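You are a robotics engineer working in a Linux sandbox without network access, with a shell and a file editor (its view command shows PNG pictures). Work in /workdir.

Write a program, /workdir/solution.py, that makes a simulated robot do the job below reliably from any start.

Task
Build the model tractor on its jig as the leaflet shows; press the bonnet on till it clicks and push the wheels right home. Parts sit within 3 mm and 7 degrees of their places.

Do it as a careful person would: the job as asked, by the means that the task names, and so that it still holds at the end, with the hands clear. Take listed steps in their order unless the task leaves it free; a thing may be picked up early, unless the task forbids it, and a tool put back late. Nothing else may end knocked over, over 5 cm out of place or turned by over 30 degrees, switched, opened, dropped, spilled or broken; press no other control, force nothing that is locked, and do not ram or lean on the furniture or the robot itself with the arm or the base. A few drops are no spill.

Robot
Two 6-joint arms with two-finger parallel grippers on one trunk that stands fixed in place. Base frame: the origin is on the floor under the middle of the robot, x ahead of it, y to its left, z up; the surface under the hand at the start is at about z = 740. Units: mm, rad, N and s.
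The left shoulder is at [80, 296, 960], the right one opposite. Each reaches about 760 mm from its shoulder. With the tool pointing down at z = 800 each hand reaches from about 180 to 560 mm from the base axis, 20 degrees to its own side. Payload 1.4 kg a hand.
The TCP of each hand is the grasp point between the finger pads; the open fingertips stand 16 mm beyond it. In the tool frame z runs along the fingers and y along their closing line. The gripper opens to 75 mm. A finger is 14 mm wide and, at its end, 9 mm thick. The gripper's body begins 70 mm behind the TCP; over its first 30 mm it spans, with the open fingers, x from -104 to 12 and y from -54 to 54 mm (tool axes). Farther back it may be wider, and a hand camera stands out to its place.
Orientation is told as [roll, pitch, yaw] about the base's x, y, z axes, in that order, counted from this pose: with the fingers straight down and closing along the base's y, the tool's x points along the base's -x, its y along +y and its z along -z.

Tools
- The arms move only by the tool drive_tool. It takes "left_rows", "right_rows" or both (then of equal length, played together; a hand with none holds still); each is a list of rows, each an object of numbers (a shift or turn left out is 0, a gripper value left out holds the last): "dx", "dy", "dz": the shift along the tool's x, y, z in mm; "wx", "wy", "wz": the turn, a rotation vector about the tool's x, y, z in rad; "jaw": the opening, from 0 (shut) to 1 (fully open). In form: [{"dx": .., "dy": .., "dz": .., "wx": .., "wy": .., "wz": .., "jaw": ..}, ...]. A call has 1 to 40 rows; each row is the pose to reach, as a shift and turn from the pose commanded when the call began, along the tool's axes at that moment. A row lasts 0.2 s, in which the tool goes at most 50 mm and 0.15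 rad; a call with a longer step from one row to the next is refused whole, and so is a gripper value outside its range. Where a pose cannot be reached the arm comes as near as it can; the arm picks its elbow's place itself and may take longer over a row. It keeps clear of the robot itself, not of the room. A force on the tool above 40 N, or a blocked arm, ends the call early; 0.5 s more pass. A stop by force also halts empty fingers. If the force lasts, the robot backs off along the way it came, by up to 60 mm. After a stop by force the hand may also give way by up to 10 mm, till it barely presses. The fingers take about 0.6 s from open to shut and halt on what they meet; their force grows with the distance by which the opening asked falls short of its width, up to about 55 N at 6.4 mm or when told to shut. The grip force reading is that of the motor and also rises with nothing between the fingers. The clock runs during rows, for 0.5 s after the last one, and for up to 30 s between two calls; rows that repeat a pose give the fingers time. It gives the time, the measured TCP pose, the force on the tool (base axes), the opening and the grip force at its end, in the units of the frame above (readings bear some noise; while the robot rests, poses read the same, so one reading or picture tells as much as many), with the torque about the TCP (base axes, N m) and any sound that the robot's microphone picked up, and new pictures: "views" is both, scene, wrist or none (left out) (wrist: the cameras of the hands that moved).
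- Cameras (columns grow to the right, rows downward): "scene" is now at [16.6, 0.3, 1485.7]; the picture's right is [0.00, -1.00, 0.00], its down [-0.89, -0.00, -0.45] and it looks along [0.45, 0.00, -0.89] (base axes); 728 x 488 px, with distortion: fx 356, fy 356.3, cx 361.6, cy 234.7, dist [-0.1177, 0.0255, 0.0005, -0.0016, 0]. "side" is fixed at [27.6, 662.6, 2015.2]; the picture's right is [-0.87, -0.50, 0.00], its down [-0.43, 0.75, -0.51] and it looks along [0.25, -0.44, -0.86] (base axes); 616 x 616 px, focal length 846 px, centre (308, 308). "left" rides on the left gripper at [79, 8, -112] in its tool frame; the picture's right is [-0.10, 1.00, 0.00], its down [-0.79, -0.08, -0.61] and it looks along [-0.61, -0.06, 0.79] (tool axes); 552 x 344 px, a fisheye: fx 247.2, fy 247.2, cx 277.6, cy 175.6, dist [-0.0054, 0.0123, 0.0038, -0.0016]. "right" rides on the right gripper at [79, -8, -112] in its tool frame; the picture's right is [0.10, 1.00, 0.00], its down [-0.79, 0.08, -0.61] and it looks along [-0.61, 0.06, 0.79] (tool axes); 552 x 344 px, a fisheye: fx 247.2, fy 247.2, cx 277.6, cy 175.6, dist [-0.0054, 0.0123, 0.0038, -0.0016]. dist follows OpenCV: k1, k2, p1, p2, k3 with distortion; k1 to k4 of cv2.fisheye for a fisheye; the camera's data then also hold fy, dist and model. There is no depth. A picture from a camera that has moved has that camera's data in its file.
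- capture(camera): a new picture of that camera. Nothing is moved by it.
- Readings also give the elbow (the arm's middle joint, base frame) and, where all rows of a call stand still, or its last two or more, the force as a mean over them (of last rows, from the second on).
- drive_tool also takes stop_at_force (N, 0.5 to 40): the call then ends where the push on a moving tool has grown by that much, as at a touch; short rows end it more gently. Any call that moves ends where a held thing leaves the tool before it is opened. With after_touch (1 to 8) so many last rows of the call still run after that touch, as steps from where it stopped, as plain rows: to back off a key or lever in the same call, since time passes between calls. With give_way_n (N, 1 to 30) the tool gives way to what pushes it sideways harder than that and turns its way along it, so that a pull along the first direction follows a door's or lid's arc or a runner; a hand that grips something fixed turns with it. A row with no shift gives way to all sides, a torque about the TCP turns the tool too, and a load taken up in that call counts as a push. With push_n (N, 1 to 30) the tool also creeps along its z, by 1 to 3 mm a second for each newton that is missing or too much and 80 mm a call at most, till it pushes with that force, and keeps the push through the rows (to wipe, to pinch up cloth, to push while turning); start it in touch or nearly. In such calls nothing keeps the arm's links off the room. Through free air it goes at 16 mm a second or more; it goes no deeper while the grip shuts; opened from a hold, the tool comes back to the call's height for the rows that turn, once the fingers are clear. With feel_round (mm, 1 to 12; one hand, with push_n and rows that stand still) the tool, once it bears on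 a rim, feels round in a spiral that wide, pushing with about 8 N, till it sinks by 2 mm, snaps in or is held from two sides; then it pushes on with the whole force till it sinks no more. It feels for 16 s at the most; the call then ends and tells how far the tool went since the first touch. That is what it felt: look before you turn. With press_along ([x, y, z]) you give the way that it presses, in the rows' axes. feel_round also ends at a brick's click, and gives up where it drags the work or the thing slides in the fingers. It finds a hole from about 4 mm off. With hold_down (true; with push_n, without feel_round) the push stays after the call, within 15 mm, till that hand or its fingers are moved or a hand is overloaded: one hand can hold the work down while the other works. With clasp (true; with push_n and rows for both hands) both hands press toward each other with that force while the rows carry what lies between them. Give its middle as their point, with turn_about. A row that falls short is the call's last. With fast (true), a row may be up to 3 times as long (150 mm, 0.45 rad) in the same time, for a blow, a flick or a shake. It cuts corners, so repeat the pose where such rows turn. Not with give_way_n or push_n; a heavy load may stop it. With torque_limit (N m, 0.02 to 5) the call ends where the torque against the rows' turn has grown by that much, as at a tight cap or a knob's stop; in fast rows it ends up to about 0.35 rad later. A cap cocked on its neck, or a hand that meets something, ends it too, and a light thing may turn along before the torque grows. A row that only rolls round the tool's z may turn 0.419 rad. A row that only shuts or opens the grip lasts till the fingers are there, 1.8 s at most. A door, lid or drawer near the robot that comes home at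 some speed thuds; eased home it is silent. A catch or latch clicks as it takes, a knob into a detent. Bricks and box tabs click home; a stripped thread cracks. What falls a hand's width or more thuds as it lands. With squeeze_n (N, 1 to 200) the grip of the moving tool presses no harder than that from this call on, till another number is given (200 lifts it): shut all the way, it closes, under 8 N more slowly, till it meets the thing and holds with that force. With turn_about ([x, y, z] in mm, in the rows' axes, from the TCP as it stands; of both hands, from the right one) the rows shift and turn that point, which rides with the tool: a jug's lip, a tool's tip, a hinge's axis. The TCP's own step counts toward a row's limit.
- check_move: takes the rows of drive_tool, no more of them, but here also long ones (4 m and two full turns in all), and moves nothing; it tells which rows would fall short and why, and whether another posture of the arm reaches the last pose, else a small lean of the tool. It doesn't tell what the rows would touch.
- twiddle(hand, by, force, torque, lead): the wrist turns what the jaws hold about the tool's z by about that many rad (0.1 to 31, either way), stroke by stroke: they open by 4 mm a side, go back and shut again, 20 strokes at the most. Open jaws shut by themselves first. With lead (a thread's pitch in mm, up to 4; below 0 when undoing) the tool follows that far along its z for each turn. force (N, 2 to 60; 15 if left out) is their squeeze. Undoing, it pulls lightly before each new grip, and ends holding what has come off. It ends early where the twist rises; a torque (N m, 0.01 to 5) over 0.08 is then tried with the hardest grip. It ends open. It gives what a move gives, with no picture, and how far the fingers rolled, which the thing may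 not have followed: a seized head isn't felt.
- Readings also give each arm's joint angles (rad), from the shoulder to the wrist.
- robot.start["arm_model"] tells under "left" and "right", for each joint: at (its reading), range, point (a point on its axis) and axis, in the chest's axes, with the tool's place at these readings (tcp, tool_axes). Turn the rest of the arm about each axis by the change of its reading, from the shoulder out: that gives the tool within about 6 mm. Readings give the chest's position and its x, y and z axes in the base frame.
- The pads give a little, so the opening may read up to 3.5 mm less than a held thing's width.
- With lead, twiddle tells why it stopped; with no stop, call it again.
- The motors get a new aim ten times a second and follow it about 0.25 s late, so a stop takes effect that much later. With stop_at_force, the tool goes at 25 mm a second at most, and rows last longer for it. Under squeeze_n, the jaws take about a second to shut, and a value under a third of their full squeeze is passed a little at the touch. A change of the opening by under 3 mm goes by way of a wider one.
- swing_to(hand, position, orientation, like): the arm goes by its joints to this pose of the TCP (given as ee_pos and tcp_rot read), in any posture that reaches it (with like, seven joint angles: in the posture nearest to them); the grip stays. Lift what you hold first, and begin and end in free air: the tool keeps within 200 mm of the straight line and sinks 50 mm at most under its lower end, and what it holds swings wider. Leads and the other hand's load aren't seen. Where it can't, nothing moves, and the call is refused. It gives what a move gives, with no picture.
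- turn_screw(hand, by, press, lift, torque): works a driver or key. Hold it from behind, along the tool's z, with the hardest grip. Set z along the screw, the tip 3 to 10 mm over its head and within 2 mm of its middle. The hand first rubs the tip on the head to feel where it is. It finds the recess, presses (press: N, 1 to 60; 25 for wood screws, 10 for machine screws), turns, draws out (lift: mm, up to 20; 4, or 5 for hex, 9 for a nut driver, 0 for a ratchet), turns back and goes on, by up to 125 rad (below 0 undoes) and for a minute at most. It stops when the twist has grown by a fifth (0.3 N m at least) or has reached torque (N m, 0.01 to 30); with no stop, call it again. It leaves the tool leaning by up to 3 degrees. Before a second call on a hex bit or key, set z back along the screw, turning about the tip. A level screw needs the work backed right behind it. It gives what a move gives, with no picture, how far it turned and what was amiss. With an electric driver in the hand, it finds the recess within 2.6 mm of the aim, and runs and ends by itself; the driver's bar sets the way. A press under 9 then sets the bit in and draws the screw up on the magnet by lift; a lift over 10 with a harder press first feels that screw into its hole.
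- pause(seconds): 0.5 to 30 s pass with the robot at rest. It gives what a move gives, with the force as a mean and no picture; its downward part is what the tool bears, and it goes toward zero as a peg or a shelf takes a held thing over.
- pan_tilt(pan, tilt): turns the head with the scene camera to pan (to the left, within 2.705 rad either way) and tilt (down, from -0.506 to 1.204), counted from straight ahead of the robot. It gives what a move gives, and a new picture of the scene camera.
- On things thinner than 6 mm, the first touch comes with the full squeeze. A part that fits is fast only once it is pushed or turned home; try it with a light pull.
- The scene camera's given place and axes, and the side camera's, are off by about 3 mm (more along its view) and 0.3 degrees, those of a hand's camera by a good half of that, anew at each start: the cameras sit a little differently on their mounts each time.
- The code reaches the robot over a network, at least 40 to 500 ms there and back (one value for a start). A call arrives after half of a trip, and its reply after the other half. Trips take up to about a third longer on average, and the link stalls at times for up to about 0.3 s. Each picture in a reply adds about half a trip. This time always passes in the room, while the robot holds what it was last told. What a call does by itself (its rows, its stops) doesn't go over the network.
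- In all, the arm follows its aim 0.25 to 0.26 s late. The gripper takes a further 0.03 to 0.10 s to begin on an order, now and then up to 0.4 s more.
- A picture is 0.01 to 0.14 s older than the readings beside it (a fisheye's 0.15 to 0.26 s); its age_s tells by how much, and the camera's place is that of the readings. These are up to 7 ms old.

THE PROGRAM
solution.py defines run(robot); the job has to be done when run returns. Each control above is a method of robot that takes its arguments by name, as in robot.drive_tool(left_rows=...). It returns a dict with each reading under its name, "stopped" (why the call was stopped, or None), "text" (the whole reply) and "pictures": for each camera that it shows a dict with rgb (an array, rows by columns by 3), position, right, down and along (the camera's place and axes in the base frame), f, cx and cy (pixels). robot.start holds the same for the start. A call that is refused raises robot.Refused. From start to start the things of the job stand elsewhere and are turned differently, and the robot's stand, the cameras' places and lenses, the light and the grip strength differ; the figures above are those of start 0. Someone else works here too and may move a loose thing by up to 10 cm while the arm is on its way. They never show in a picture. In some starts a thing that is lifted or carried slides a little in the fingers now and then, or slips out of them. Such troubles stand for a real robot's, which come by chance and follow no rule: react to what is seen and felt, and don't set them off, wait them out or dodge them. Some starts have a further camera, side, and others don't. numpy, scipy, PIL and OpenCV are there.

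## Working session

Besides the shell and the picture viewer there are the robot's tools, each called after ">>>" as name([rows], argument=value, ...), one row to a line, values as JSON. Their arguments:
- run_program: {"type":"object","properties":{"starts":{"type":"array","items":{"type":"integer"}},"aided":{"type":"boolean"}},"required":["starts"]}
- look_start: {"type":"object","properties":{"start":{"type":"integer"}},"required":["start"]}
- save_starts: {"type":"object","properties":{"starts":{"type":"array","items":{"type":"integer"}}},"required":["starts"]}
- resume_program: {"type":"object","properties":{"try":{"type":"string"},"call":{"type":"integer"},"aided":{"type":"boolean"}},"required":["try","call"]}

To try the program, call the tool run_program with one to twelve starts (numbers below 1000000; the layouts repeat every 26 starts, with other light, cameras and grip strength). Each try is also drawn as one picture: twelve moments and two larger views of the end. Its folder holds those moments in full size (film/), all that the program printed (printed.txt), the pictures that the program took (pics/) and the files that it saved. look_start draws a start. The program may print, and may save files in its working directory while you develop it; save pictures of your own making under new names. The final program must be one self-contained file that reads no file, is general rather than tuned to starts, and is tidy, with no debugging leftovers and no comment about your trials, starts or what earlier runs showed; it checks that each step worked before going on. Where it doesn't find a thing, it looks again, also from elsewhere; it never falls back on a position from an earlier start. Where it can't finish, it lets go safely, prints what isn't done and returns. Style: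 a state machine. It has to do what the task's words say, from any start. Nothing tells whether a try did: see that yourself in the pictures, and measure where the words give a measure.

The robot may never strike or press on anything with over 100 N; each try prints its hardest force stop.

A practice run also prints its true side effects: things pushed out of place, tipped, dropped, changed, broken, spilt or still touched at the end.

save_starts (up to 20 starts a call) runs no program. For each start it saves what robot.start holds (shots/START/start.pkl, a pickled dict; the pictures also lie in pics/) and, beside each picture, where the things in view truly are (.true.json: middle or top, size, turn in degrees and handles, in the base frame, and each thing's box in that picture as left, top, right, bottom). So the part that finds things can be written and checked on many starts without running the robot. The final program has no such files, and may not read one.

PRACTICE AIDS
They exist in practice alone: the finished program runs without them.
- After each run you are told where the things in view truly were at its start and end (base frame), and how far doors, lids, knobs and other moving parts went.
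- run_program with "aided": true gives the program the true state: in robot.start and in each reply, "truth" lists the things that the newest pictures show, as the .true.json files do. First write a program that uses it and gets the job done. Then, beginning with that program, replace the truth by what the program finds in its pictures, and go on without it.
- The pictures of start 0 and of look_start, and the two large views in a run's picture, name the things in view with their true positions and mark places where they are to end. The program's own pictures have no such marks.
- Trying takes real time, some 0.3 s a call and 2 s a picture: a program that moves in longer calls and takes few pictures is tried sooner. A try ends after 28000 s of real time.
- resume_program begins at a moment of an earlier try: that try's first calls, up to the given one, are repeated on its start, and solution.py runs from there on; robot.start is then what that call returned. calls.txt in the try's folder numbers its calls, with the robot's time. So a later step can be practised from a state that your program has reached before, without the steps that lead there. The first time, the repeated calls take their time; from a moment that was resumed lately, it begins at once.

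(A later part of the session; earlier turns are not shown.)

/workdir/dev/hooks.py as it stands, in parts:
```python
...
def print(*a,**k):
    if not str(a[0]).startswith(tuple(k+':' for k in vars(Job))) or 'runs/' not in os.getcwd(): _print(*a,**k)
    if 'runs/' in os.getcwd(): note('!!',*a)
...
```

>>> run_program(starts=[390,391,392,393,394,395,396,397,398,399,400,401])

```text
start 390: the program ran to its end; ended at 1328 s after 725 calls; force stops 0; side effects: none; picture: runs/052_start390/film.png
truly, at the start (base frame, mm): engine block middle [315.0, 376.0, 761.0], turned 39.0 degrees; radiator middle [581.0, 125.0, 770.0], turned 112.0 degrees; exhaust stack middle [475.0, 210.0, 776.0], turned -90.0 degrees; steering wheel middle [506.0, 369.0, 747.0], turned -12.0 degrees; tractor seat middle [282.0, 250.0, 759.0], turned 35.0 degrees; mudguard middle [570.0, 284.0, 759.0], turned -148.0 degrees; big rear wheel middle [340.0, -140.0, 791.0], turned -90.0 degrees; small front wheel middle [555.0, -85.0, 774.0], turned -90.0 degrees; mudguard middle [570.0, 193.0, 759.0], turned -140.0 degrees; big rear wheel middle [440.0, -200.0, 791.0], turned -90.0 degrees; small front wheel middle [555.0, -180.0, 774.0], turned -90.0 degrees; bonnet middle [384.0, 347.0, 766.0], turned 93.0 degrees; tractor chassis middle [420.0, 50.0, 816.0], turned -90.0 degrees; tractor kit board middle [455.0, 50.0, 769.0], turned -90.0 degrees
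truly, at the end (base frame, mm): engine block middle [421.0, 90.0, 811.0], turned -90.0 degrees; radiator middle [420.0, 131.0, 816.0], turned 90.0 degrees; exhaust stack middle [423.0, 113.0, 870.0], turned 32.0 degrees; steering wheel middle [421.0, 34.0, 850.0], turned 150.0 degrees; tractor seat middle [421.0, -6.0, 833.0], turned -90.0 degrees; mudguard middle [458.0, -4.0, 829.0], turned -90.0 degrees; big rear wheel middle [374.0, -5.0, 800.0], turned -90.0 degrees; small front wheel middle [462.0, 121.0, 782.0], turned -90.0 degrees; mudguard middle [384.0, -5.0, 829.0], turned 90.0 degrees; big rear wheel middle [468.0, -4.0, 800.0], turned -90.0 degrees; small front wheel middle [379.0, 120.0, 782.0], turned -90.0 degrees; bonnet middle [422.0, 96.0, 838.0], turned -92.0 degrees
the bonnet is not right home
the bonnet is not right home
take: the left hand does not get to its place
the tractor is built

start 391: the program ran to its end; ended at 1391 s after 726 calls; force stops 0; side effects: none; picture: runs/052_start391/film.png
truly, at the start (base frame, mm): engine block middle [353.0, 58.0, 765.0], turned 46.0 degrees; radiator middle [503.0, 373.0, 760.0], turned -98.0 degrees; exhaust stack middle [525.0, 160.0, 776.0], turned -90.0 degrees; steering wheel middle [545.0, 309.0, 756.0], turned -3.0 degrees; tractor seat middle [392.0, 210.0, 769.0], turned -74.0 degrees; mudguard middle [415.0, 128.0, 759.0], turned -13.0 degrees; big rear wheel middle [390.0, -190.0, 791.0], turned -90.0 degrees; small front wheel middle [605.0, -135.0, 774.0], turned -90.0 degrees; mudguard middle [553.0, -178.0, 759.0], turned 138.0 degrees; big rear wheel middle [490.0, -250.0, 791.0], turned -90.0 degrees; small front wheel middle [605.0, -230.0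, 774.0], turned -90.0 degrees; bonnet middle [508.0, 221.0, 766.0], turned 12.0 degrees
truly, at the end (base frame, mm): engine block middle [471.0, 39.0, 811.0], turned -90.0 degrees; radiator middle [471.0, 80.0, 816.0], turned 90.0 degrees; exhaust stack middle [470.0, 62.0, 870.0], turned 101.0 degrees; steering wheel middle [471.0, -16.0, 850.0], turned -90.0 degrees; tractor seat middle [471.0, -56.0, 833.0], turned -90.0 degrees; mudguard middle [508.0, -55.0, 829.0], turned -90.0 degrees; big rear wheel middle [424.0, -56.0, 800.0], turned -89.0 degrees; small front wheel middle [511.0, 70.0, 782.0], turned 90.0 degrees; mudguard middle [435.0, -56.0, 829.0], turned 90.0 degrees; big rear wheel middle [518.0, -55.0, 800.0], turned -90.0 degrees; small front wheel middle [430.0, 69.0, 782.0], turned -89.0 degrees; bonnet middle [471.0, 45.0, 838.0], turned -90.0 degrees
push_home: the left arm cannot go that way
hand_over: the front wheel is not where it was
the tractor is built

start 392: the program ran to its end; ended at 1508 s after 743 calls; force stops 0; side effects: none; picture: runs/052_start392/film.png
truly, at the start (base frame, mm): engine block middle [414.0, 368.0, 755.0], turned 98.0 degrees; radiator middle [262.0, 236.0, 760.0], turned -45.0 degrees; exhaust stack middle [475.0, 160.0, 776.0], turned -90.0 degrees; steering wheel middle [435.0, 293.0, 756.0], turned 88.0 degrees; tractor seat middle [604.0, 72.0, 769.0], turned 125.0 degrees; mudguard middle [466.0, 116.0, 759.0], turned 3.0 degrees; big rear wheel middle [340.0, -190.0, 791.0], turned -90.0 degrees; small front wheel middle [555.0, -135.0, 774.0], turned -90.0 degrees; mudguard middle [484.0, -221.0, 759.0], turned -98.0 degrees; big rear wheel middle [440.0, -250.0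, 791.0], turned -90.0 degrees; small front wheel middle [555.0, -230.0, 774.0], turned -90.0 degrees; bonnet middle [405.0, 206.0, 766.0], turned -90.0 degrees; tractor chassis middle [420.0, 0.0, 816.0], turned -90.0 degrees; tractor kit board middle [455.0, 0.0, 769.0], turned -90.0 degrees
truly, at the end (base frame, mm): engine block middle [420.0, 40.0, 811.0], turned 91.0 degrees; radiator middle [420.0, 81.0, 816.0], turned -90.0 degrees; exhaust stack middle [421.0, 62.0, 870.0], turned -47.0 degrees; steering wheel middle [421.0, -16.0, 850.0], turned 29.0 degrees; tractor seat middle [421.0, -56.0, 833.0], turned -89.0 degrees; mudguard middle [384.0, -55.0, 829.0], turned 90.0 degrees; big rear wheel middle [374.0, -55.0, 800.0], turned -90.0 degrees; small front wheel middle [461.0, 71.0, 782.0], turned -90.0 degrees; mudguard middle [458.0, -55.0, 829.0], turned -90.0 degrees; big rear wheel middle [468.0, -54.0, 800.0], turned -90.0 degrees; small front wheel middle [380.0, 70.0, 782.0], turned -90.0 degrees; bonnet middle [420.0, 45.0, 838.0], turned -90.0 degrees
examine: the radiator is not where it seemed to be
take: the mudguard is not where it was
hand_over: the front wheel is not in the hand as it should be
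the tractor is built

start 393: the program ran to its end; ended at 1312 s after 691 calls; force stops 0; side effects: none; picture: runs/052_start393/film.png
truly, at the start (base frame, mm): engine block middle [444.0, 208.0, 765.0], turned -52.0 degrees; radiator middle [499.0, 31.0, 770.0], turned -165.0 degrees; exhaust stack middle [425.0, 110.0, 776.0], turned -90.0 degrees; steering wheel middle [330.0, 334.0, 746.0], turned 123.0 degrees; tractor seat middle [288.0, 248.0, 769.0], turned 74.0 degrees; mudguard middle [569.0, 159.0, 758.0], turned 90.0 degrees; big rear wheel middle [290.0, -240.0, 791.0], turned -90.0 degrees; small front wheel middle [505.0, -185.0, 774.0], turned -90.0 degrees; mudguard middle [541.0, -367.0, 757.0], turned 3.0 degrees; big rear wheel middle [390.0, -300.0, 791.0], turned -90.0 degrees; small front wheel middle [505.0, -280.0, 774.0], turned -90.0 degrees; bonnet middle [360.0, 174.0, 766.0], turned -109.0 degrees; tractor chassis middle [370.0, -50.0, 816.0], turned -90.0 degrees; tractor kit board middle [405.0, -50.0, 769.0], turned -90.0 degrees
truly, at the end (base frame, mm): engine block middle [371.0, -11.0, 811.0], turned -90.0 degrees; radiator middle [370.0, 30.0, 816.0], turned -90.0 degrees; exhaust stack middle [371.0, 12.0, 870.0], turned -137.0 degrees; steering wheel middle [371.0, -66.0, 850.0], turned -89.0 degrees; tractor seat middle [371.0, -107.0, 833.0], turned -90.0 degrees; mudguard middle [334.0, -105.0, 829.0], turned 90.0 degrees; big rear wheel middle [324.0, -106.0, 800.0], turned -90.0 degrees; small front wheel middle [329.0, 20.0, 782.0], turned -90.0 degrees; mudguard middle [408.0, -105.0, 829.0], turned -90.0 degrees; big rear wheel middle [418.0, -105.0, 800.0], turned -90.0 degrees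; small front wheel middle [411.0, 20.0, 782.0], turned -90.0 degrees; bonnet middle [370.0, -5.0, 838.0], turned -89.0 degrees; tractor chassis middle [371.0, -50.0, 816.0], turned -90.0 degrees
take: the radiator is not where it was
examine: the radiator is not where it seemed to be
take: the mudguard is not where it was
the tractor is built

start 394: the program ran to its end; ended at 1326 s after 687 calls; force stops 0; side effects: none; picture: runs/052_start394/film.png
truly, at the start (base frame, mm): engine block middle [520.0, -40.0, 765.0], turned -131.0 degrees; radiator middle [323.0, -71.0, 770.0], turned 50.0 degrees; exhaust stack middle [475.0, 160.0, 776.0], turned -90.0 degrees; steering wheel middle [474.0, 229.0, 756.0], turned 91.0 degrees; tractor seat middle [448.0, 350.0, 759.0], turned -49.0 degrees; mudguard middle [552.0, 60.0, 759.0], turned -42.0 degrees; big rear wheel middle [340.0, -190.0, 791.0], turned -90.0 degrees; small front wheel middle [555.0, -135.0, 774.0], turned -90.0 degrees; mudguard middle [490.0, -180.0, 759.0], turned -115.0 degrees; big rear wheel middle [440.0, -250.0, 791.0], turned -90.0 degrees; small front wheel middle [555.0, -230.0, 774.0], turned -90.0 degrees; bonnet middle [355.0, 159.0, 766.0], turned 88.0 degrees; tractor chassis middle [420.0, 0.0, 816.0], turned -90.0 degrees; tractor kit board middle [455.0, 0.0, 769.0], turned -90.0 degrees
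truly, at the end (base frame, mm): engine block middle [420.0, 40.0, 811.0], turned -90.0 degrees; radiator middle [420.0, 81.0, 816.0], turned 90.0 degrees; exhaust stack middle [419.0, 62.0, 870.0], turned -2.0 degrees; steering wheel middle [420.0, -16.0, 850.0], turned 31.0 degrees; tractor seat middle [421.0, -57.0, 833.0], turned -90.0 degrees; mudguard middle [458.0, -55.0, 829.0], turned -90.0 degrees; big rear wheel middle [374.0, -55.0, 800.0], turned -90.0 degrees; small front wheel middle [380.0, 70.0, 782.0], turned -90.0 degrees; mudguard middle [384.0, -56.0, 829.0], turned 90.0 degrees; big rear wheel middle [468.0, -55.0, 800.0], turned -90.0 degrees; small front wheel middle [461.0, 70.0, 782.0], turned -90.0 degrees; bonnet middle [420.0, 45.0, 838.0], turned -90.0 degrees
the tractor is built

start 395: the program ran to its end; ended at 1707 s after 847 calls; force stops 0; side effects: none; picture: runs/052_start395/film.png
truly, at the start (base frame, mm): engine block middle [418.0, 339.0, 755.0], turned 23.0 degrees; radiator middle [541.0, 284.0, 770.0], turned -174.0 degrees; exhaust stack middle [475.0, 160.0, 776.0], turned -90.0 degrees; steering wheel middle [528.0, 230.0, 756.0], turned -47.0 degrees; tractor seat middle [294.0, 347.0, 753.0], turned 118.0 degrees; mudguard middle [615.0, -201.0, 760.0], turned 43.0 degrees; big rear wheel middle [340.0, -190.0, 791.0], turned -90.0 degrees; small front wheel middle [555.0, -135.0, 774.0], turned -90.0 degrees; mudguard middle [331.0, 41.0, 759.0], turned 98.0 degrees; big rear wheel middle [440.0, -250.0, 791.0], turned -90.0 degrees; small front wheel middle [555.0, -230.0, 774.0], turned -90.0 degrees; bonnet middle [405.0, 206.0, 766.0], turned -90.0 degrees; tractor chassis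 middle [420.0, 0.0, 816.0], turned -90.0 degrees; tractor kit board middle [455.0, 0.0, 769.0], turned -90.0 degrees
truly, at the end (base frame, mm): engine block middle [420.0, 40.0, 811.0], turned -90.0 degrees; radiator middle [420.0, 81.0, 816.0], turned 90.0 degrees; exhaust stack middle [419.0, 62.0, 870.0], turned 12.0 degrees; steering wheel middle [421.0, -16.0, 850.0], turned -90.0 degrees; tractor seat middle [421.0, -56.0, 833.0], turned -91.0 degrees; mudguard middle [384.0, -55.0, 829.0], turned 90.0 degrees; big rear wheel middle [374.0, -55.0, 800.0], turned -90.0 degrees; small front wheel middle [380.0, 70.0, 782.0], turned -89.0 degrees; mudguard middle [457.0, -54.0, 829.0], turned -90.0 degrees; big rear wheel middle [468.0, -55.0, 800.0], turned -90.0 degrees; small front wheel middle [461.0, 70.0, 782.0], turned -90.0 degrees; bonnet middle [420.0, 45.0, 838.0], turned -90.0 degrees
the mudguard has left the right hand
put_down: the right hand was stopped in row 28 (right hand): the held thing left the tool; the commanded pose is now the measured one
examine: the mudguard is not where it seemed to be
take: the right hand does not get to its place
the steering wheel is not right home
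the tractor is built

start 396: the program ran to its end; ended at 1373 s after 717 calls; force stops 0; side effects: none; picture: runs/052_start396/film.png
truly, at the start (base frame, mm): engine block middle [544.0, 321.0, 765.0], turned 164.0 degrees; radiator middle [328.0, 121.0, 760.0], turned 39.0 degrees; exhaust stack middle [525.0, 260.0, 776.0], turned -90.0 degrees; steering wheel middle [549.0, 394.0, 756.0], turned -180.0 degrees; tractor seat middle [730.0, 347.0, 759.0], turned 9.0 degrees; mudguard middle [595.0, 167.0, 759.0], turned 6.0 degrees; big rear wheel middle [390.0, -90.0, 791.0], turned -90.0 degrees; small front wheel middle [605.0, -35.0, 774.0], turned -90.0 degrees; mudguard middle [376.0, 66.0, 759.0], turned -90.0 degrees; big rear wheel middle [490.0, -150.0, 791.0], turned -90.0 degrees; small front wheel middle [605.0, -130.0, 774.0], turned -90.0 degrees; bonnet middle [424.0, 273.0, 766.0], turned 28.0 degrees
truly, at the end (base frame, mm): engine block middle [470.0, 140.0, 811.0], turned 90.0 degrees; radiator middle [470.0, 181.0, 816.0], turned -90.0 degrees; exhaust stack middle [469.0, 162.0, 870.0], turned -32.0 degrees; steering wheel middle [471.0, 84.0, 850.0], turned 150.0 degrees; tractor seat middle [471.0, 43.0, 833.0], turned -90.0 degrees; mudguard middle [434.0, 44.0, 829.0], turned 90.0 degrees; big rear wheel middle [424.0, 44.0, 800.0], turned -90.0 degrees; small front wheel middle [511.0, 170.0, 782.0], turned -90.0 degrees; mudguard middle [508.0, 45.0, 829.0], turned -90.0 degrees; big rear wheel middle [518.0, 45.0, 800.0], turned 90.0 degrees; small front wheel middle [429.0, 169.0, 782.0], turned -90.0 degrees; bonnet middle [470.0, 145.0, 838.0], turned -90.0 degrees
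the tractor is built

start 397: the program ran to its end; ended at 1702 s after 750 calls; force stops 0; side effects: none; picture: runs/052_start397/film.png
truly, at the start (base frame, mm): engine block middle [305.0, -10.0, 765.0], turned -74.0 degrees; radiator middle [559.0, 198.0, 770.0], turned 89.0 degrees; exhaust stack middle [475.0, 60.0, 776.0], turned -90.0 degrees; steering wheel middle [438.0, 254.0, 746.0], turned 173.0 degrees; tractor seat middle [518.0, 96.0, 769.0], turned 144.0 degrees; mudguard middle [553.0, 7.0, 757.0], turned -25.0 degrees; big rear wheel middle [340.0, -290.0, 791.0], turned -90.0 degrees; small front wheel middle [555.0, -235.0, 774.0], turned -90.0 degrees; mudguard middle [308.0, -58.0, 759.0], turned -174.0 degrees; big rear wheel middle [440.0, -350.0, 791.0], turned -90.0 degrees; small front wheel middle [555.0, -330.0, 774.0], turned -90.0 degrees; bonnet middle [405.0, 106.0, 766.0], turned -90.0 degrees; tractor chassis middle [420.0, -100.0, 816.0], turned -90.0 degrees; tractor kit board middle [455.0, -100.0, 769.0], turned -90.0 degrees
truly, at the end (base frame, mm): engine block middle [420.0, -61.0, 811.0], turned -90.0 degrees; radiator middle [420.0, -19.0, 816.0], turned 90.0 degrees; exhaust stack middle [421.0, -38.0, 870.0], turned -101.0 degrees; steering wheel middle [421.0, -116.0, 850.0], turned 30.0 degrees; tractor seat middle [421.0, -157.0, 833.0], turned -90.0 degrees; mudguard middle [384.0, -156.0, 829.0], turned 90.0 degrees; big rear wheel middle [374.0, -155.0, 800.0], turned -90.0 degrees; small front wheel middle [461.0, -30.0, 782.0], turned -90.0 degrees; mudguard middle [457.0, -155.0, 829.0], turned -90.0 degrees; big rear wheel middle [468.0, -155.0, 800.0], turned -90.0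 degrees; small front wheel middle [380.0, -30.0, 782.0], turned -90.0 degrees; bonnet middle [420.0, -55.0, 838.0], turned -90.0 degrees; tractor chassis middle [421.0, -100.0, 816.0], turned -90.0 degrees
push_home: the chassis is not where it was
insert: the right hand was short of its aim
the tractor is built

start 398: the program ran to its end; ended at 1312 s after 707 calls; force stops 0; side effects: none; picture: runs/052_start398/film.png
truly, at the start (base frame, mm): engine block middle [511.0, -18.0, 765.0], turned 61.0 degrees; radiator middle [420.0, 295.0, 770.0], turned 170.0 degrees; exhaust stack middle [425.0, 210.0, 776.0], turned -90.0 degrees; steering wheel middle [455.0, 415.0, 746.0], turned 43.0 degrees; tractor seat middle [502.0, 307.0, 769.0], turned -119.0 degrees; mudguard middle [532.0, 211.0, 759.0], turned -177.0 degrees; big rear wheel middle [290.0, -140.0, 791.0], turned -90.0 degrees; small front wheel middle [505.0, -85.0, 774.0], turned -90.0 degrees; mudguard middle [441.0, -213.0, 755.0], turned -91.0 degrees; big rear wheel middle [390.0, -200.0, 791.0], turned -90.0 degrees; small front wheel middle [505.0, -180.0, 774.0], turned -90.0 degrees; bonnet middle [355.0, 256.0, 766.0], turned -90.0 degrees; tractor chassis middle [370.0, 50.0, 816.0], turned -90.0 degrees; tractor kit board middle [405.0, 50.0, 769.0], turned -90.0 degrees
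truly, at the end (base frame, mm): engine block middle [371.0, 89.0, 811.0], turned 90.0 degrees; radiator middle [370.0, 130.0, 816.0], turned 90.0 degrees; exhaust stack middle [371.0, 111.0, 870.0], turned 47.0 degrees; steering wheel middle [370.0, 34.0, 850.0], turned -88.0 degrees; tractor seat middle [371.0, -7.0, 833.0], turned -90.0 degrees; mudguard middle [408.0, -5.0, 829.0], turned -90.0 degrees; big rear wheel middle [324.0, -6.0, 800.0], turned -90.0 degrees; small front wheel middle [329.0, 119.0, 782.0], turned 91.0 degrees; mudguard middle [334.0, -6.0, 829.0], turned 90.0 degrees; big rear wheel middle [418.0, -5.0, 800.0], turned -90.0 degrees; small front wheel middle [411.0, 120.0, 782.0], turned -90.0 degrees; bonnet middle [370.0, 95.0, 838.0], turned -90.0 degrees
the tractor is built

start 399: the program ran to its end; ended at 1257 s after 652 calls; force stops 0; side effects: none; picture: runs/052_start399/film.png
truly, at the start (base frame, mm): engine block middle [445.0, 376.0, 761.0], turned 87.0 degrees; radiator middle [540.0, 344.0, 770.0], turned 43.0 degrees; exhaust stack middle [475.0, 210.0, 776.0], turned -90.0 degrees; steering wheel middle [366.0, 399.0, 746.0], turned -40.0 degrees; tractor seat middle [273.0, 244.0, 759.0], turned 97.0 degrees; mudguard middle [449.0, 299.0, 759.0], turned 164.0 degrees; big rear wheel middle [340.0, -140.0, 791.0], turned -90.0 degrees; small front wheel middle [555.0, -85.0, 774.0], turned -90.0 degrees; mudguard middle [554.0, 15.0, 759.0], turned 20.0 degrees; big rear wheel middle [440.0, -200.0, 791.0], turned -90.0 degrees; small front wheel middle [555.0, -180.0, 774.0], turned -90.0 degrees; bonnet middle [355.0, 253.0, 766.0], turned -114.0 degrees
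truly, at the end (base frame, mm): engine block middle [420.0, 90.0, 811.0], turned -90.0 degrees; radiator middle [420.0, 131.0, 816.0], turned -90.0 degrees; exhaust stack middle [421.0, 112.0, 870.0], turned 48.0 degrees; steering wheel middle [421.0, 34.0, 850.0], turned 153.0 degrees; tractor seat middle [421.0, -6.0, 833.0], turned -90.0 degrees; mudguard middle [458.0, -5.0, 829.0], turned -90.0 degrees; big rear wheel middle [373.0, -5.0, 800.0], turned -90.0 degrees; small front wheel middle [461.0, 120.0, 782.0], turned -90.0 degrees; mudguard middle [384.0, -5.0, 829.0], turned 90.0 degrees; big rear wheel middle [468.0, -5.0, 800.0], turned -90.0 degrees; small front wheel middle [379.0, 120.0, 782.0], turned -90.0 degrees; bonnet middle [420.0, 95.0, 838.0], turned -90.0 degrees
the tractor is built

start 400: the program ran to its end; ended at 1689 s after 758 calls; force stops 0; side effects: none; picture: runs/052_start400/film.png
truly, at the start (base frame, mm): engine block middle [302.0, -41.0, 751.0], turned -71.0 degrees; radiator middle [315.0, 181.0, 760.0], turned -32.0 degrees; exhaust stack middle [525.0, 110.0, 776.0], turned -90.0 degrees; steering wheel middle [410.0, 327.0, 746.0], turned 25.0 degrees; tractor seat middle [494.0, 182.0, 769.0], turned -108.0 degrees; mudguard middle [568.0, -54.0, 759.0], turned -103.0 degrees; big rear wheel middle [390.0, -240.0, 791.0], turned -90.0 degrees; small front wheel middle [605.0, -185.0, 774.0], turned -90.0 degrees; mudguard middle [504.0, -200.0, 759.0], turned 166.0 degrees; big rear wheel middle [490.0, -300.0, 791.0], turned -90.0 degrees; small front wheel middle [605.0, -280.0, 774.0], turned -90.0 degrees; bonnet middle [410.0, 158.0, 766.0], turned -55.0 degrees; tractor chassis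 middle [470.0, -50.0, 816.0], turned -90.0 degrees; tractor kit board middle [505.0, -50.0, 769.0], turned -90.0 degrees
truly, at the end (base frame, mm): engine block middle [470.0, -9.0, 811.0], turned 90.0 degrees; radiator middle [470.0, 31.0, 816.0], turned -90.0 degrees; exhaust stack middle [471.0, 12.0, 870.0], turned -57.0 degrees; steering wheel middle [470.0, -66.0, 850.0], turned -89.0 degrees; tractor seat middle [471.0, -106.0, 833.0], turned -90.0 degrees; mudguard middle [434.0, -105.0, 829.0], turned 90.0 degrees; big rear wheel middle [424.0, -105.0, 800.0], turned -90.0 degrees; small front wheel middle [511.0, 21.0, 782.0], turned -90.0 degrees; mudguard middle [508.0, -104.0, 829.0], turned -90.0 degrees; big rear wheel middle [518.0, -104.0, 800.0], turned -90.0 degrees; small front wheel middle [430.0, 20.0, 782.0], turned -90.0 degrees; bonnet middle [470.0, -4.0, 838.0], turned -90.0 degrees
examine: the radiator is not where it seemed to be
examine: the engine is not where it seemed to be
the tractor is built

start 401: the program ran to its end; ended at 1346 s after 743 calls; force stops 0; side effects: none; picture: runs/052_start401/film.png
truly, at the start (base frame, mm): engine block middle [253.0, 255.0, 765.0], turned -34.0 degrees; radiator middle [342.0, 443.0, 760.0], turned -31.0 degrees; exhaust stack middle [425.0, 260.0, 776.0], turned -90.0 degrees; steering wheel middle [474.0, 367.0, 756.0], turned -38.0 degrees; tractor seat middle [539.0, 350.0, 769.0], turned -156.0 degrees; mudguard middle [479.0, 151.0, 759.0], turned -164.0 degrees; big rear wheel middle [290.0, -90.0, 791.0], turned -90.0 degrees; small front wheel middle [505.0, -35.0, 774.0], turned -90.0 degrees; mudguard middle [230.0, 103.0, 756.0], turned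 -108.0 degrees; big rear wheel middle [390.0, -150.0, 791.0], turned -90.0 degrees; small front wheel middle [505.0, -130.0, 774.0], turned -90.0 degrees; bonnet middle [345.0, 346.0, 766.0], turned -74.0 degrees; tractor chassis middle [370.0, 100.0, 816.0], turned -90.0 degrees; tractor kit board middle [405.0, 100.0, 769.0], turned -90.0 degrees
truly, at the end (base frame, mm): engine block middle [370.0, 141.0, 811.0], turned 90.0 degrees; radiator middle [370.0, 181.0, 816.0], turned -90.0 degrees; exhaust stack middle [370.0, 162.0, 870.0], turned -138.0 degrees; steering wheel middle [370.0, 85.0, 850.0], turned 152.0 degrees; tractor seat middle [370.0, 44.0, 833.0], turned -90.0 degrees; mudguard middle [407.0, 45.0, 829.0], turned -90.0 degrees; big rear wheel middle [323.0, 45.0, 800.0], turned -90.0 degrees; small front wheel middle [411.0, 171.0, 782.0], turned 90.0 degrees; mudguard middle [334.0, 45.0, 829.0], turned 90.0 degrees; big rear wheel middle [418.0, 46.0, 800.0], turned -90.0 degrees; small front wheel middle [330.0, 170.0, 782.0], turned -90.0 degrees; bonnet middle [370.0, 146.0, 838.0], turned -90.0 degrees; tractor chassis middle [370.0, 101.0, 816.0], turned -90.0 degrees
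take: the left hand is at the end of its reach
the tractor is built
```

```bash
cd /workdir; cmp solution.py dev/final_v5.py && echo same; ls runs | tail -14; ls runs/052_start390 | head; tail -5 runs/052_start395/printed.txt
```

```text
same
051_start384
051_start387
052_start390
052_start391
052_start392
052_start393
052_start394
052_start395
052_start396
052_start397
052_start398
052_start399
052_start400
052_start401
calls.txt
film
film.png
pics
printed.txt
solution.py
put_down: the right hand was stopped in row 28 (right hand): the held thing left the tool; the commanded pose is now the measured one
examine: the mudguard is not where it seemed to be
take: the right hand does not get to its place
the steering wheel is not right home
the tractor is built
```

View /workdir/runs/052_start390/film.png

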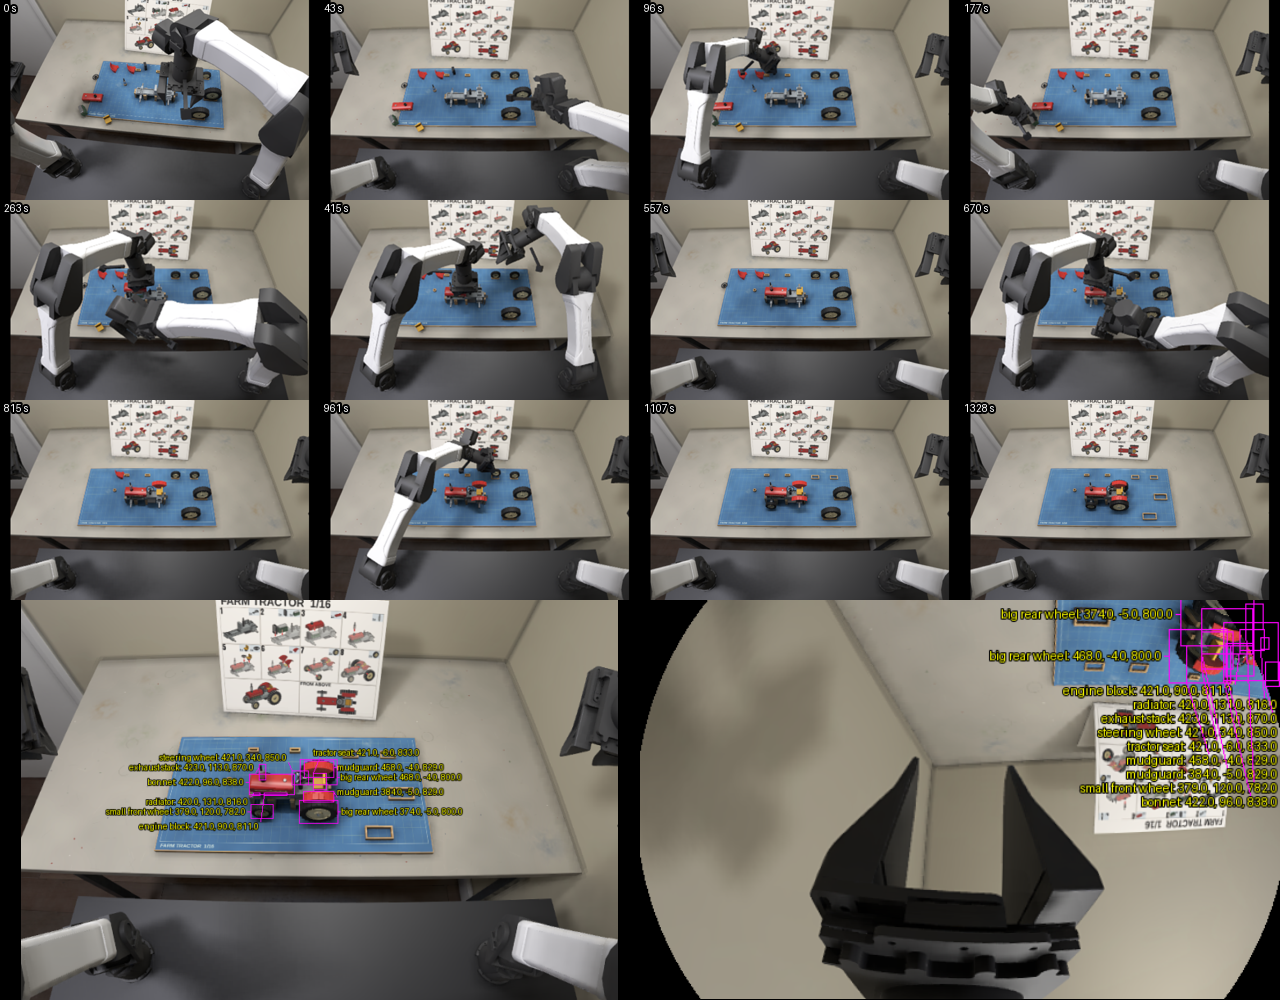

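```bash
cd /workdir; cat > /tmp/m.py <<'EOF'
import numpy as np
# start: board x,y ; engine, radiator, exhaust, steering, seat, mud1, rear1, front1, mud2, rear2, front2, bonnet
D={390:((420,50),"421 90 811 -90;420 131 816 90;423 113 870 32;421 34 850 150;421 -6 833 -90;458 -4 829 -90;374 -5 800 -90;462 121 782 -90;384 -5 829 90;468 -4 800 -90;379 120 782 -90;422 96 838 -92"),
391:((470,0),"471 39 811 -90;471 80 816 90;470 62 870 101;471 -16 850 -90;471 -56 833 -90;508 -55 829 -90;424 -56 800 -89;511 70 782 90;435 -56 829 90;518 -55 800 -90;430 69 782 -89;471 45 838 -90"),
392:((420,0),"420 40 811 91;420 81 816 -90;421 62 870 -47;421 -16 850 29;421 -56 833 -89;384 -55 829 90;374 -55 800 -90;461 71 782 -90;458 -55 829 -90;468 -54 800 -90;380 70 782 -90;420 45 838 -90"),
393:((370,-50),"371 -11 811 -90;370 30 816 -90;371 12 870 -137;371 -66 850 -89;371 -107 833 -90;334 -105 829 90;324 -106 800 -90;329 20 782 -90;408 -105 829 -90;418 -105 800 -90;411 20 782 -90;370 -5 838 -89"),
394:((420,0),"420 40 811 -90;420 81 816 90;419 62 870 -2;420 -16 850 31;421 -57 833 -90;458 -55 829 -90;374 -55 800 -90;380 70 782 -90;384 -56 829 90;468 -55 800 -90;461 70 782 -90;420 45 838 -90"),
395:((420,0),"420 40 811 -90;420 81 816 90;419 62 870 12;421 -16 850 -90;421 -56 833 -91;384 -55 829 90;374 -55 800 -90;380 70 782 -89;457 -54 829 -90;468 -55 800 -90;461 70 782 -90;420 45 838 -90"),
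396:((470,100),"470 140 811 90;470 181 816 -90;469 162 870 -32;471 84 850 150;471 43 833 -90;434 44 829 90;424 44 800 -90;511 170 782 -90;508 45 829 -90;518 45 800 90;429 169 782 -90;470 145 838 -90"),
397:((420,-100),"420 -61 811 -90;420 -19 816 90;421 -38 870 -101;421 -116 850 30;421 -157 833 -90;384 -156 829 90;374 -155 800 -90;461 -30 782 -90;457 -155 829 -90;468 -155 800 -90;380 -30 782 -90;420 -55 838 -90"),
398:((370,50),"371 89 811 90;370 130 816 90;371 111 870 47;370 34 850 -88;371 -7 833 -90;408 -5 829 -90;324 -6 800 -90;329 119 782 91;334 -6 829 90;418 -5 800 -90;411 120 782 -90;370 95 838 -90"),
399:((420,50),"420 90 811 -90;420 131 816 -90;421 112 870 48;421 34 850 153;421 -6 833 -90;458 -5 829 -90;373 -5 800 -90;461 120 782 -90;384 -5 829 90;468 -5 800 -90;379 120 782 -90;420 95 838 -90"),
400:((470,-50),"470 -9 811 90;470 31 816 -90;471 12 870 -57;470 -66 850 -89;471 -106 833 -90;434 -105 829 90;424 -105 800 -90;511 21 782 -90;508 -104 829 -90;518 -104 800 -90;430 20 782 -90;470 -4 838 -90"),
401:((370,100),"370 141 811 90;370 181 816 -90;370 162 870 -138;370 85 850 152;370 44 833 -90;407 45 829 -90;323 45 800 -90;411 171 782 90;334 45 829 90;418 46 800 -90;330 170 782 -90;370 146 838 -90")}
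N="engine radiator exhaust steering seat mud rear front mud rear front bonnet".split()
P=dict(engine=(0,40,811),radiator=(0,81,816),exhaust=(0,62,870),steering=(0,-16,850),seat=(0,-56,833),mud=(36.5,-55,829),rear=(47,-55,800),front=(41,70,782),bonnet=(0,45,838))
for s,(b,t) in D.items():
    A=np.array([r.split() for r in t.split(';')],float); A[:,:2]-=b
    W=np.array([P[n] for n in N],float); W[:,0]*=np.sign(A[:,0])
    e=A[:,:3]-W; shift=np.median(e[[3,4,5,6,8,9]],0); d=np.linalg.norm(e-shift,axis=1); raw=np.linalg.norm(e,axis=1)
    per=np.array([120 if n=='steering' else 180 for n in N]); a=np.abs((A[:,3]+90+per/2)%per-per/2); a[2]=0
    print(s,'worst %.1f mm (%s), vs board %.1f; worst turn %.0f (%s)'%(d.max(),N[d.argmax()],raw.max(),a.max(),N[a.argmax()]))
EOF
python3 /tmp/m.py; for r in runs/052_*; do echo $r $(grep -ic click $r/calls.txt) $(grep -ic thud $r/calls.txt); done; head -c 600 runs/052_start390/calls.txt; grep -n "latched" solution.py; grep -nE "note\(|note_|open\(|pickle|truth|TODO|start [0-9]|run [0-9]" solution.py; head -30 solution.py
```

```text
390 worst 2.2 mm (exhaust), vs board 3.2; worst turn 2 (bonnet)
391 worst 1.1 mm (mud), vs board 1.8; worst turn 1 (rear)
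392 worst 1.4 mm (front), vs board 1.5; worst turn 1 (engine)
393 worst 1.4 mm (radiator), vs board 1.5; worst turn 1 (steering)
394 worst 2.0 mm (exhaust), vs board 1.5; worst turn 1 (steering)
395 worst 2.0 mm (exhaust), vs board 1.1; worst turn 1 (seat)
396 worst 2.1 mm (exhaust), vs board 1.5; worst turn 0 (engine)
397 worst 1.4 mm (engine), vs board 1.4; worst turn 0 (engine)
398 worst 1.1 mm (radiator), vs board 1.5; worst turn 2 (steering)
399 worst 1.0 mm (engine), vs board 1.5; worst turn 3 (steering)
400 worst 1.4 mm (engine), vs board 1.8; worst turn 1 (steering)
401 worst 1.2 mm (rear), vs board 1.4; worst turn 2 (steering)
runs/052_start390 0 0
runs/052_start391 0 0
runs/052_start392 0 0
runs/052_start393 0 0
runs/052_start394 0 0
runs/052_start395 0 0
runs/052_start396 0 0
runs/052_start397 0 0
runs/052_start398 0 0
runs/052_start399 0 0
runs/052_start400 0 0
runs/052_start401 0 0
1 0.1 s check_move
2 3.0 s drive_tool
3 3.1 s check_move
4 7.5 s drive_tool
5 8.6 s pan_tilt
6 8.8 s capture
7 16.5 s check_move
8 19.9 s drive_tool
9 19.9 s capture
10 20.7 s check_move
11 23.5 s drive_tool
12 23.6 s capture
13 24.6 s check_move
14 27.6 s drive_tool
15 27.7 s capture
16 28.4 s check_move
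17 30.8 s drive_tool
18 30.9 s capture
19 31.2 s check_move
20 37.6 s drive_tool
21 37.9 s check_move
22 43.2 s drive_tool
23 43.3 s capture
24 43.8 s check_move
25 46.6 s drive_tool
26 46.7 s capture
27 47.4 s check_move
28 51.3 s drive_tool
29 51.4 s capture
30 52.1 s check_move
31 54.5 s d1510:        self.latched = self.askew = False
1517:            self.latched = sound != 'pop'
2605:        elif held and held.kind == 'bonnet' and self.cell.latched:
2820:            if height < 0.8 and (cell.latched or not slot.clicks):
2885:        if bonnet.slot and not cell.latched and self.reopen(bonnet):
3027:                 and (self.survey.seating(thing, thing.slot, views) != 'home' or thing.slot.clicks > self.cell.latched)]
2860:    def reopen(self, thing):
2885:        if bonnet.slot and not cell.latched and self.reopen(bonnet):
3028:        if any(self.reopen(thing) for thing in amiss):
"""Builds the model tractor on its jig, in the order of the leaflet."""
import re
from contextlib import suppress
from copy import copy
from functools import cached_property, lru_cache, partial, reduce
from itertools import count, product
from types import SimpleNamespace

import cv2
import numpy as np
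from scipy import ndimage
from scipy.sparse.csgraph import shortest_path
from scipy.spatial import ConvexHull, KDTree
from scipy.spatial.transform import Rotation

PIXEL_ORIGIN = -0.5
FIELD_RANGE = 22.0


# ----------------------------------------------------------------------------------------------
# Poses (4 x 4 matrices, mm) and cameras
# ----------------------------------------------------------------------------------------------
EX, EY, EZ = np.eye(3)
TOOL_DOWN = np.diag([-1.0, 1.0, -1.0])
deg = np.radians


def unit(v):
    v = np.asarray(v, float)
    return v / (np.linalg.norm(v, axis=-1, keepdims=True) + 1e-12)
```

View /workdir/runs/052_start395/film.png

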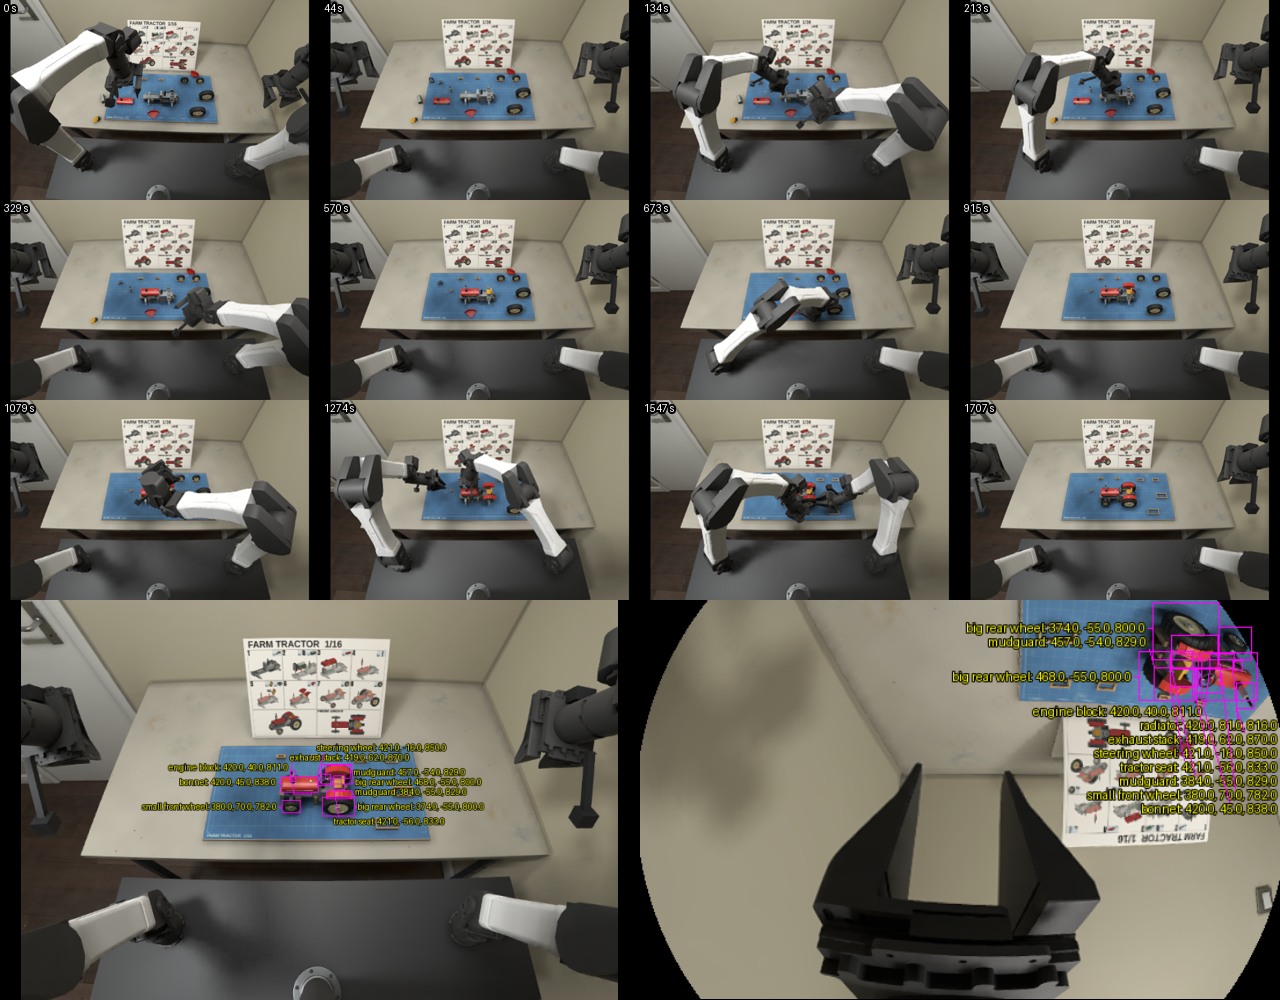

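View /workdir/runs/052_start397/film.png

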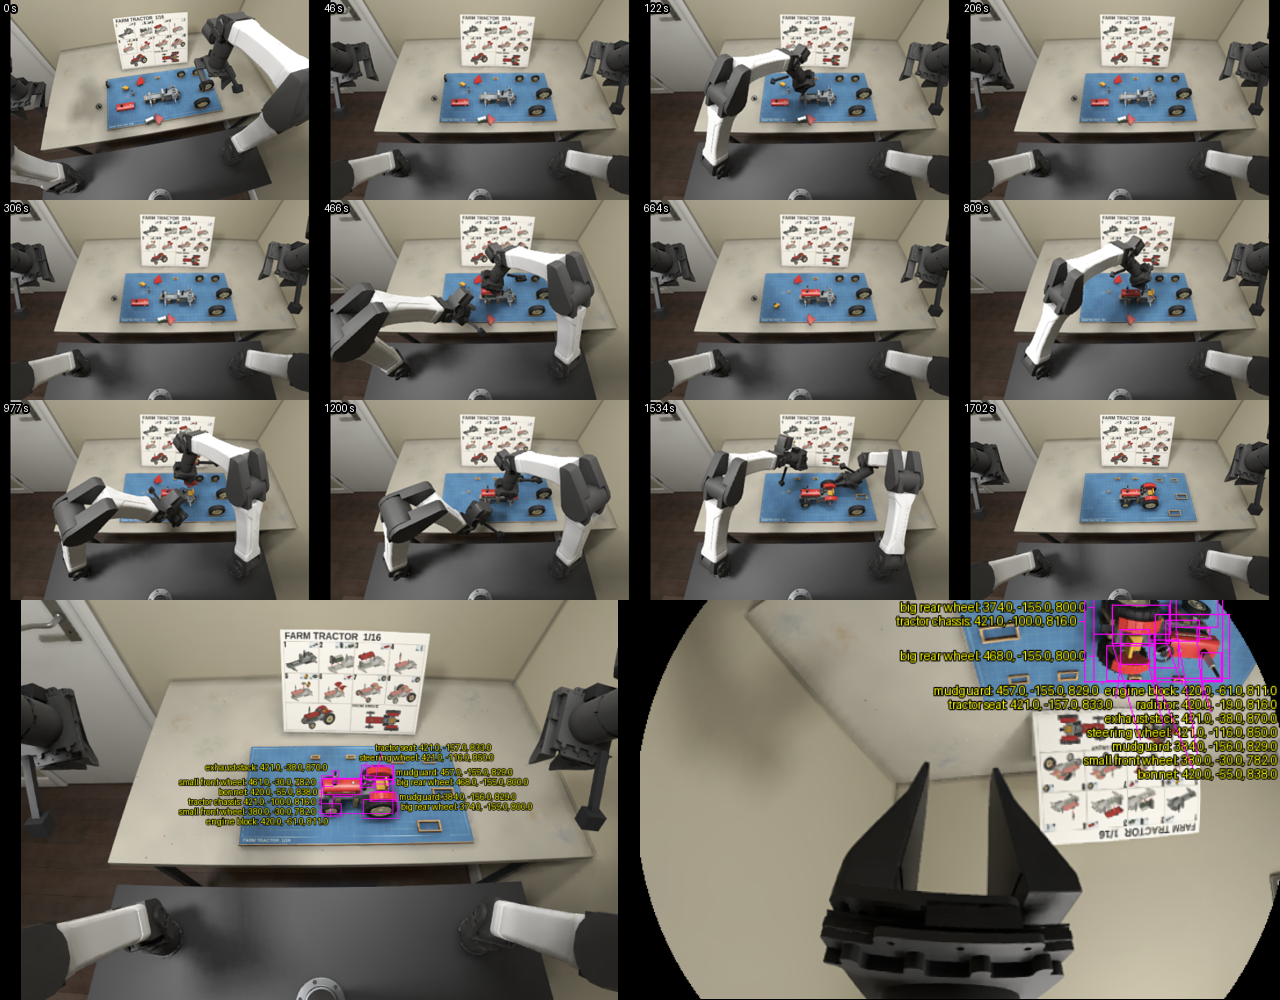

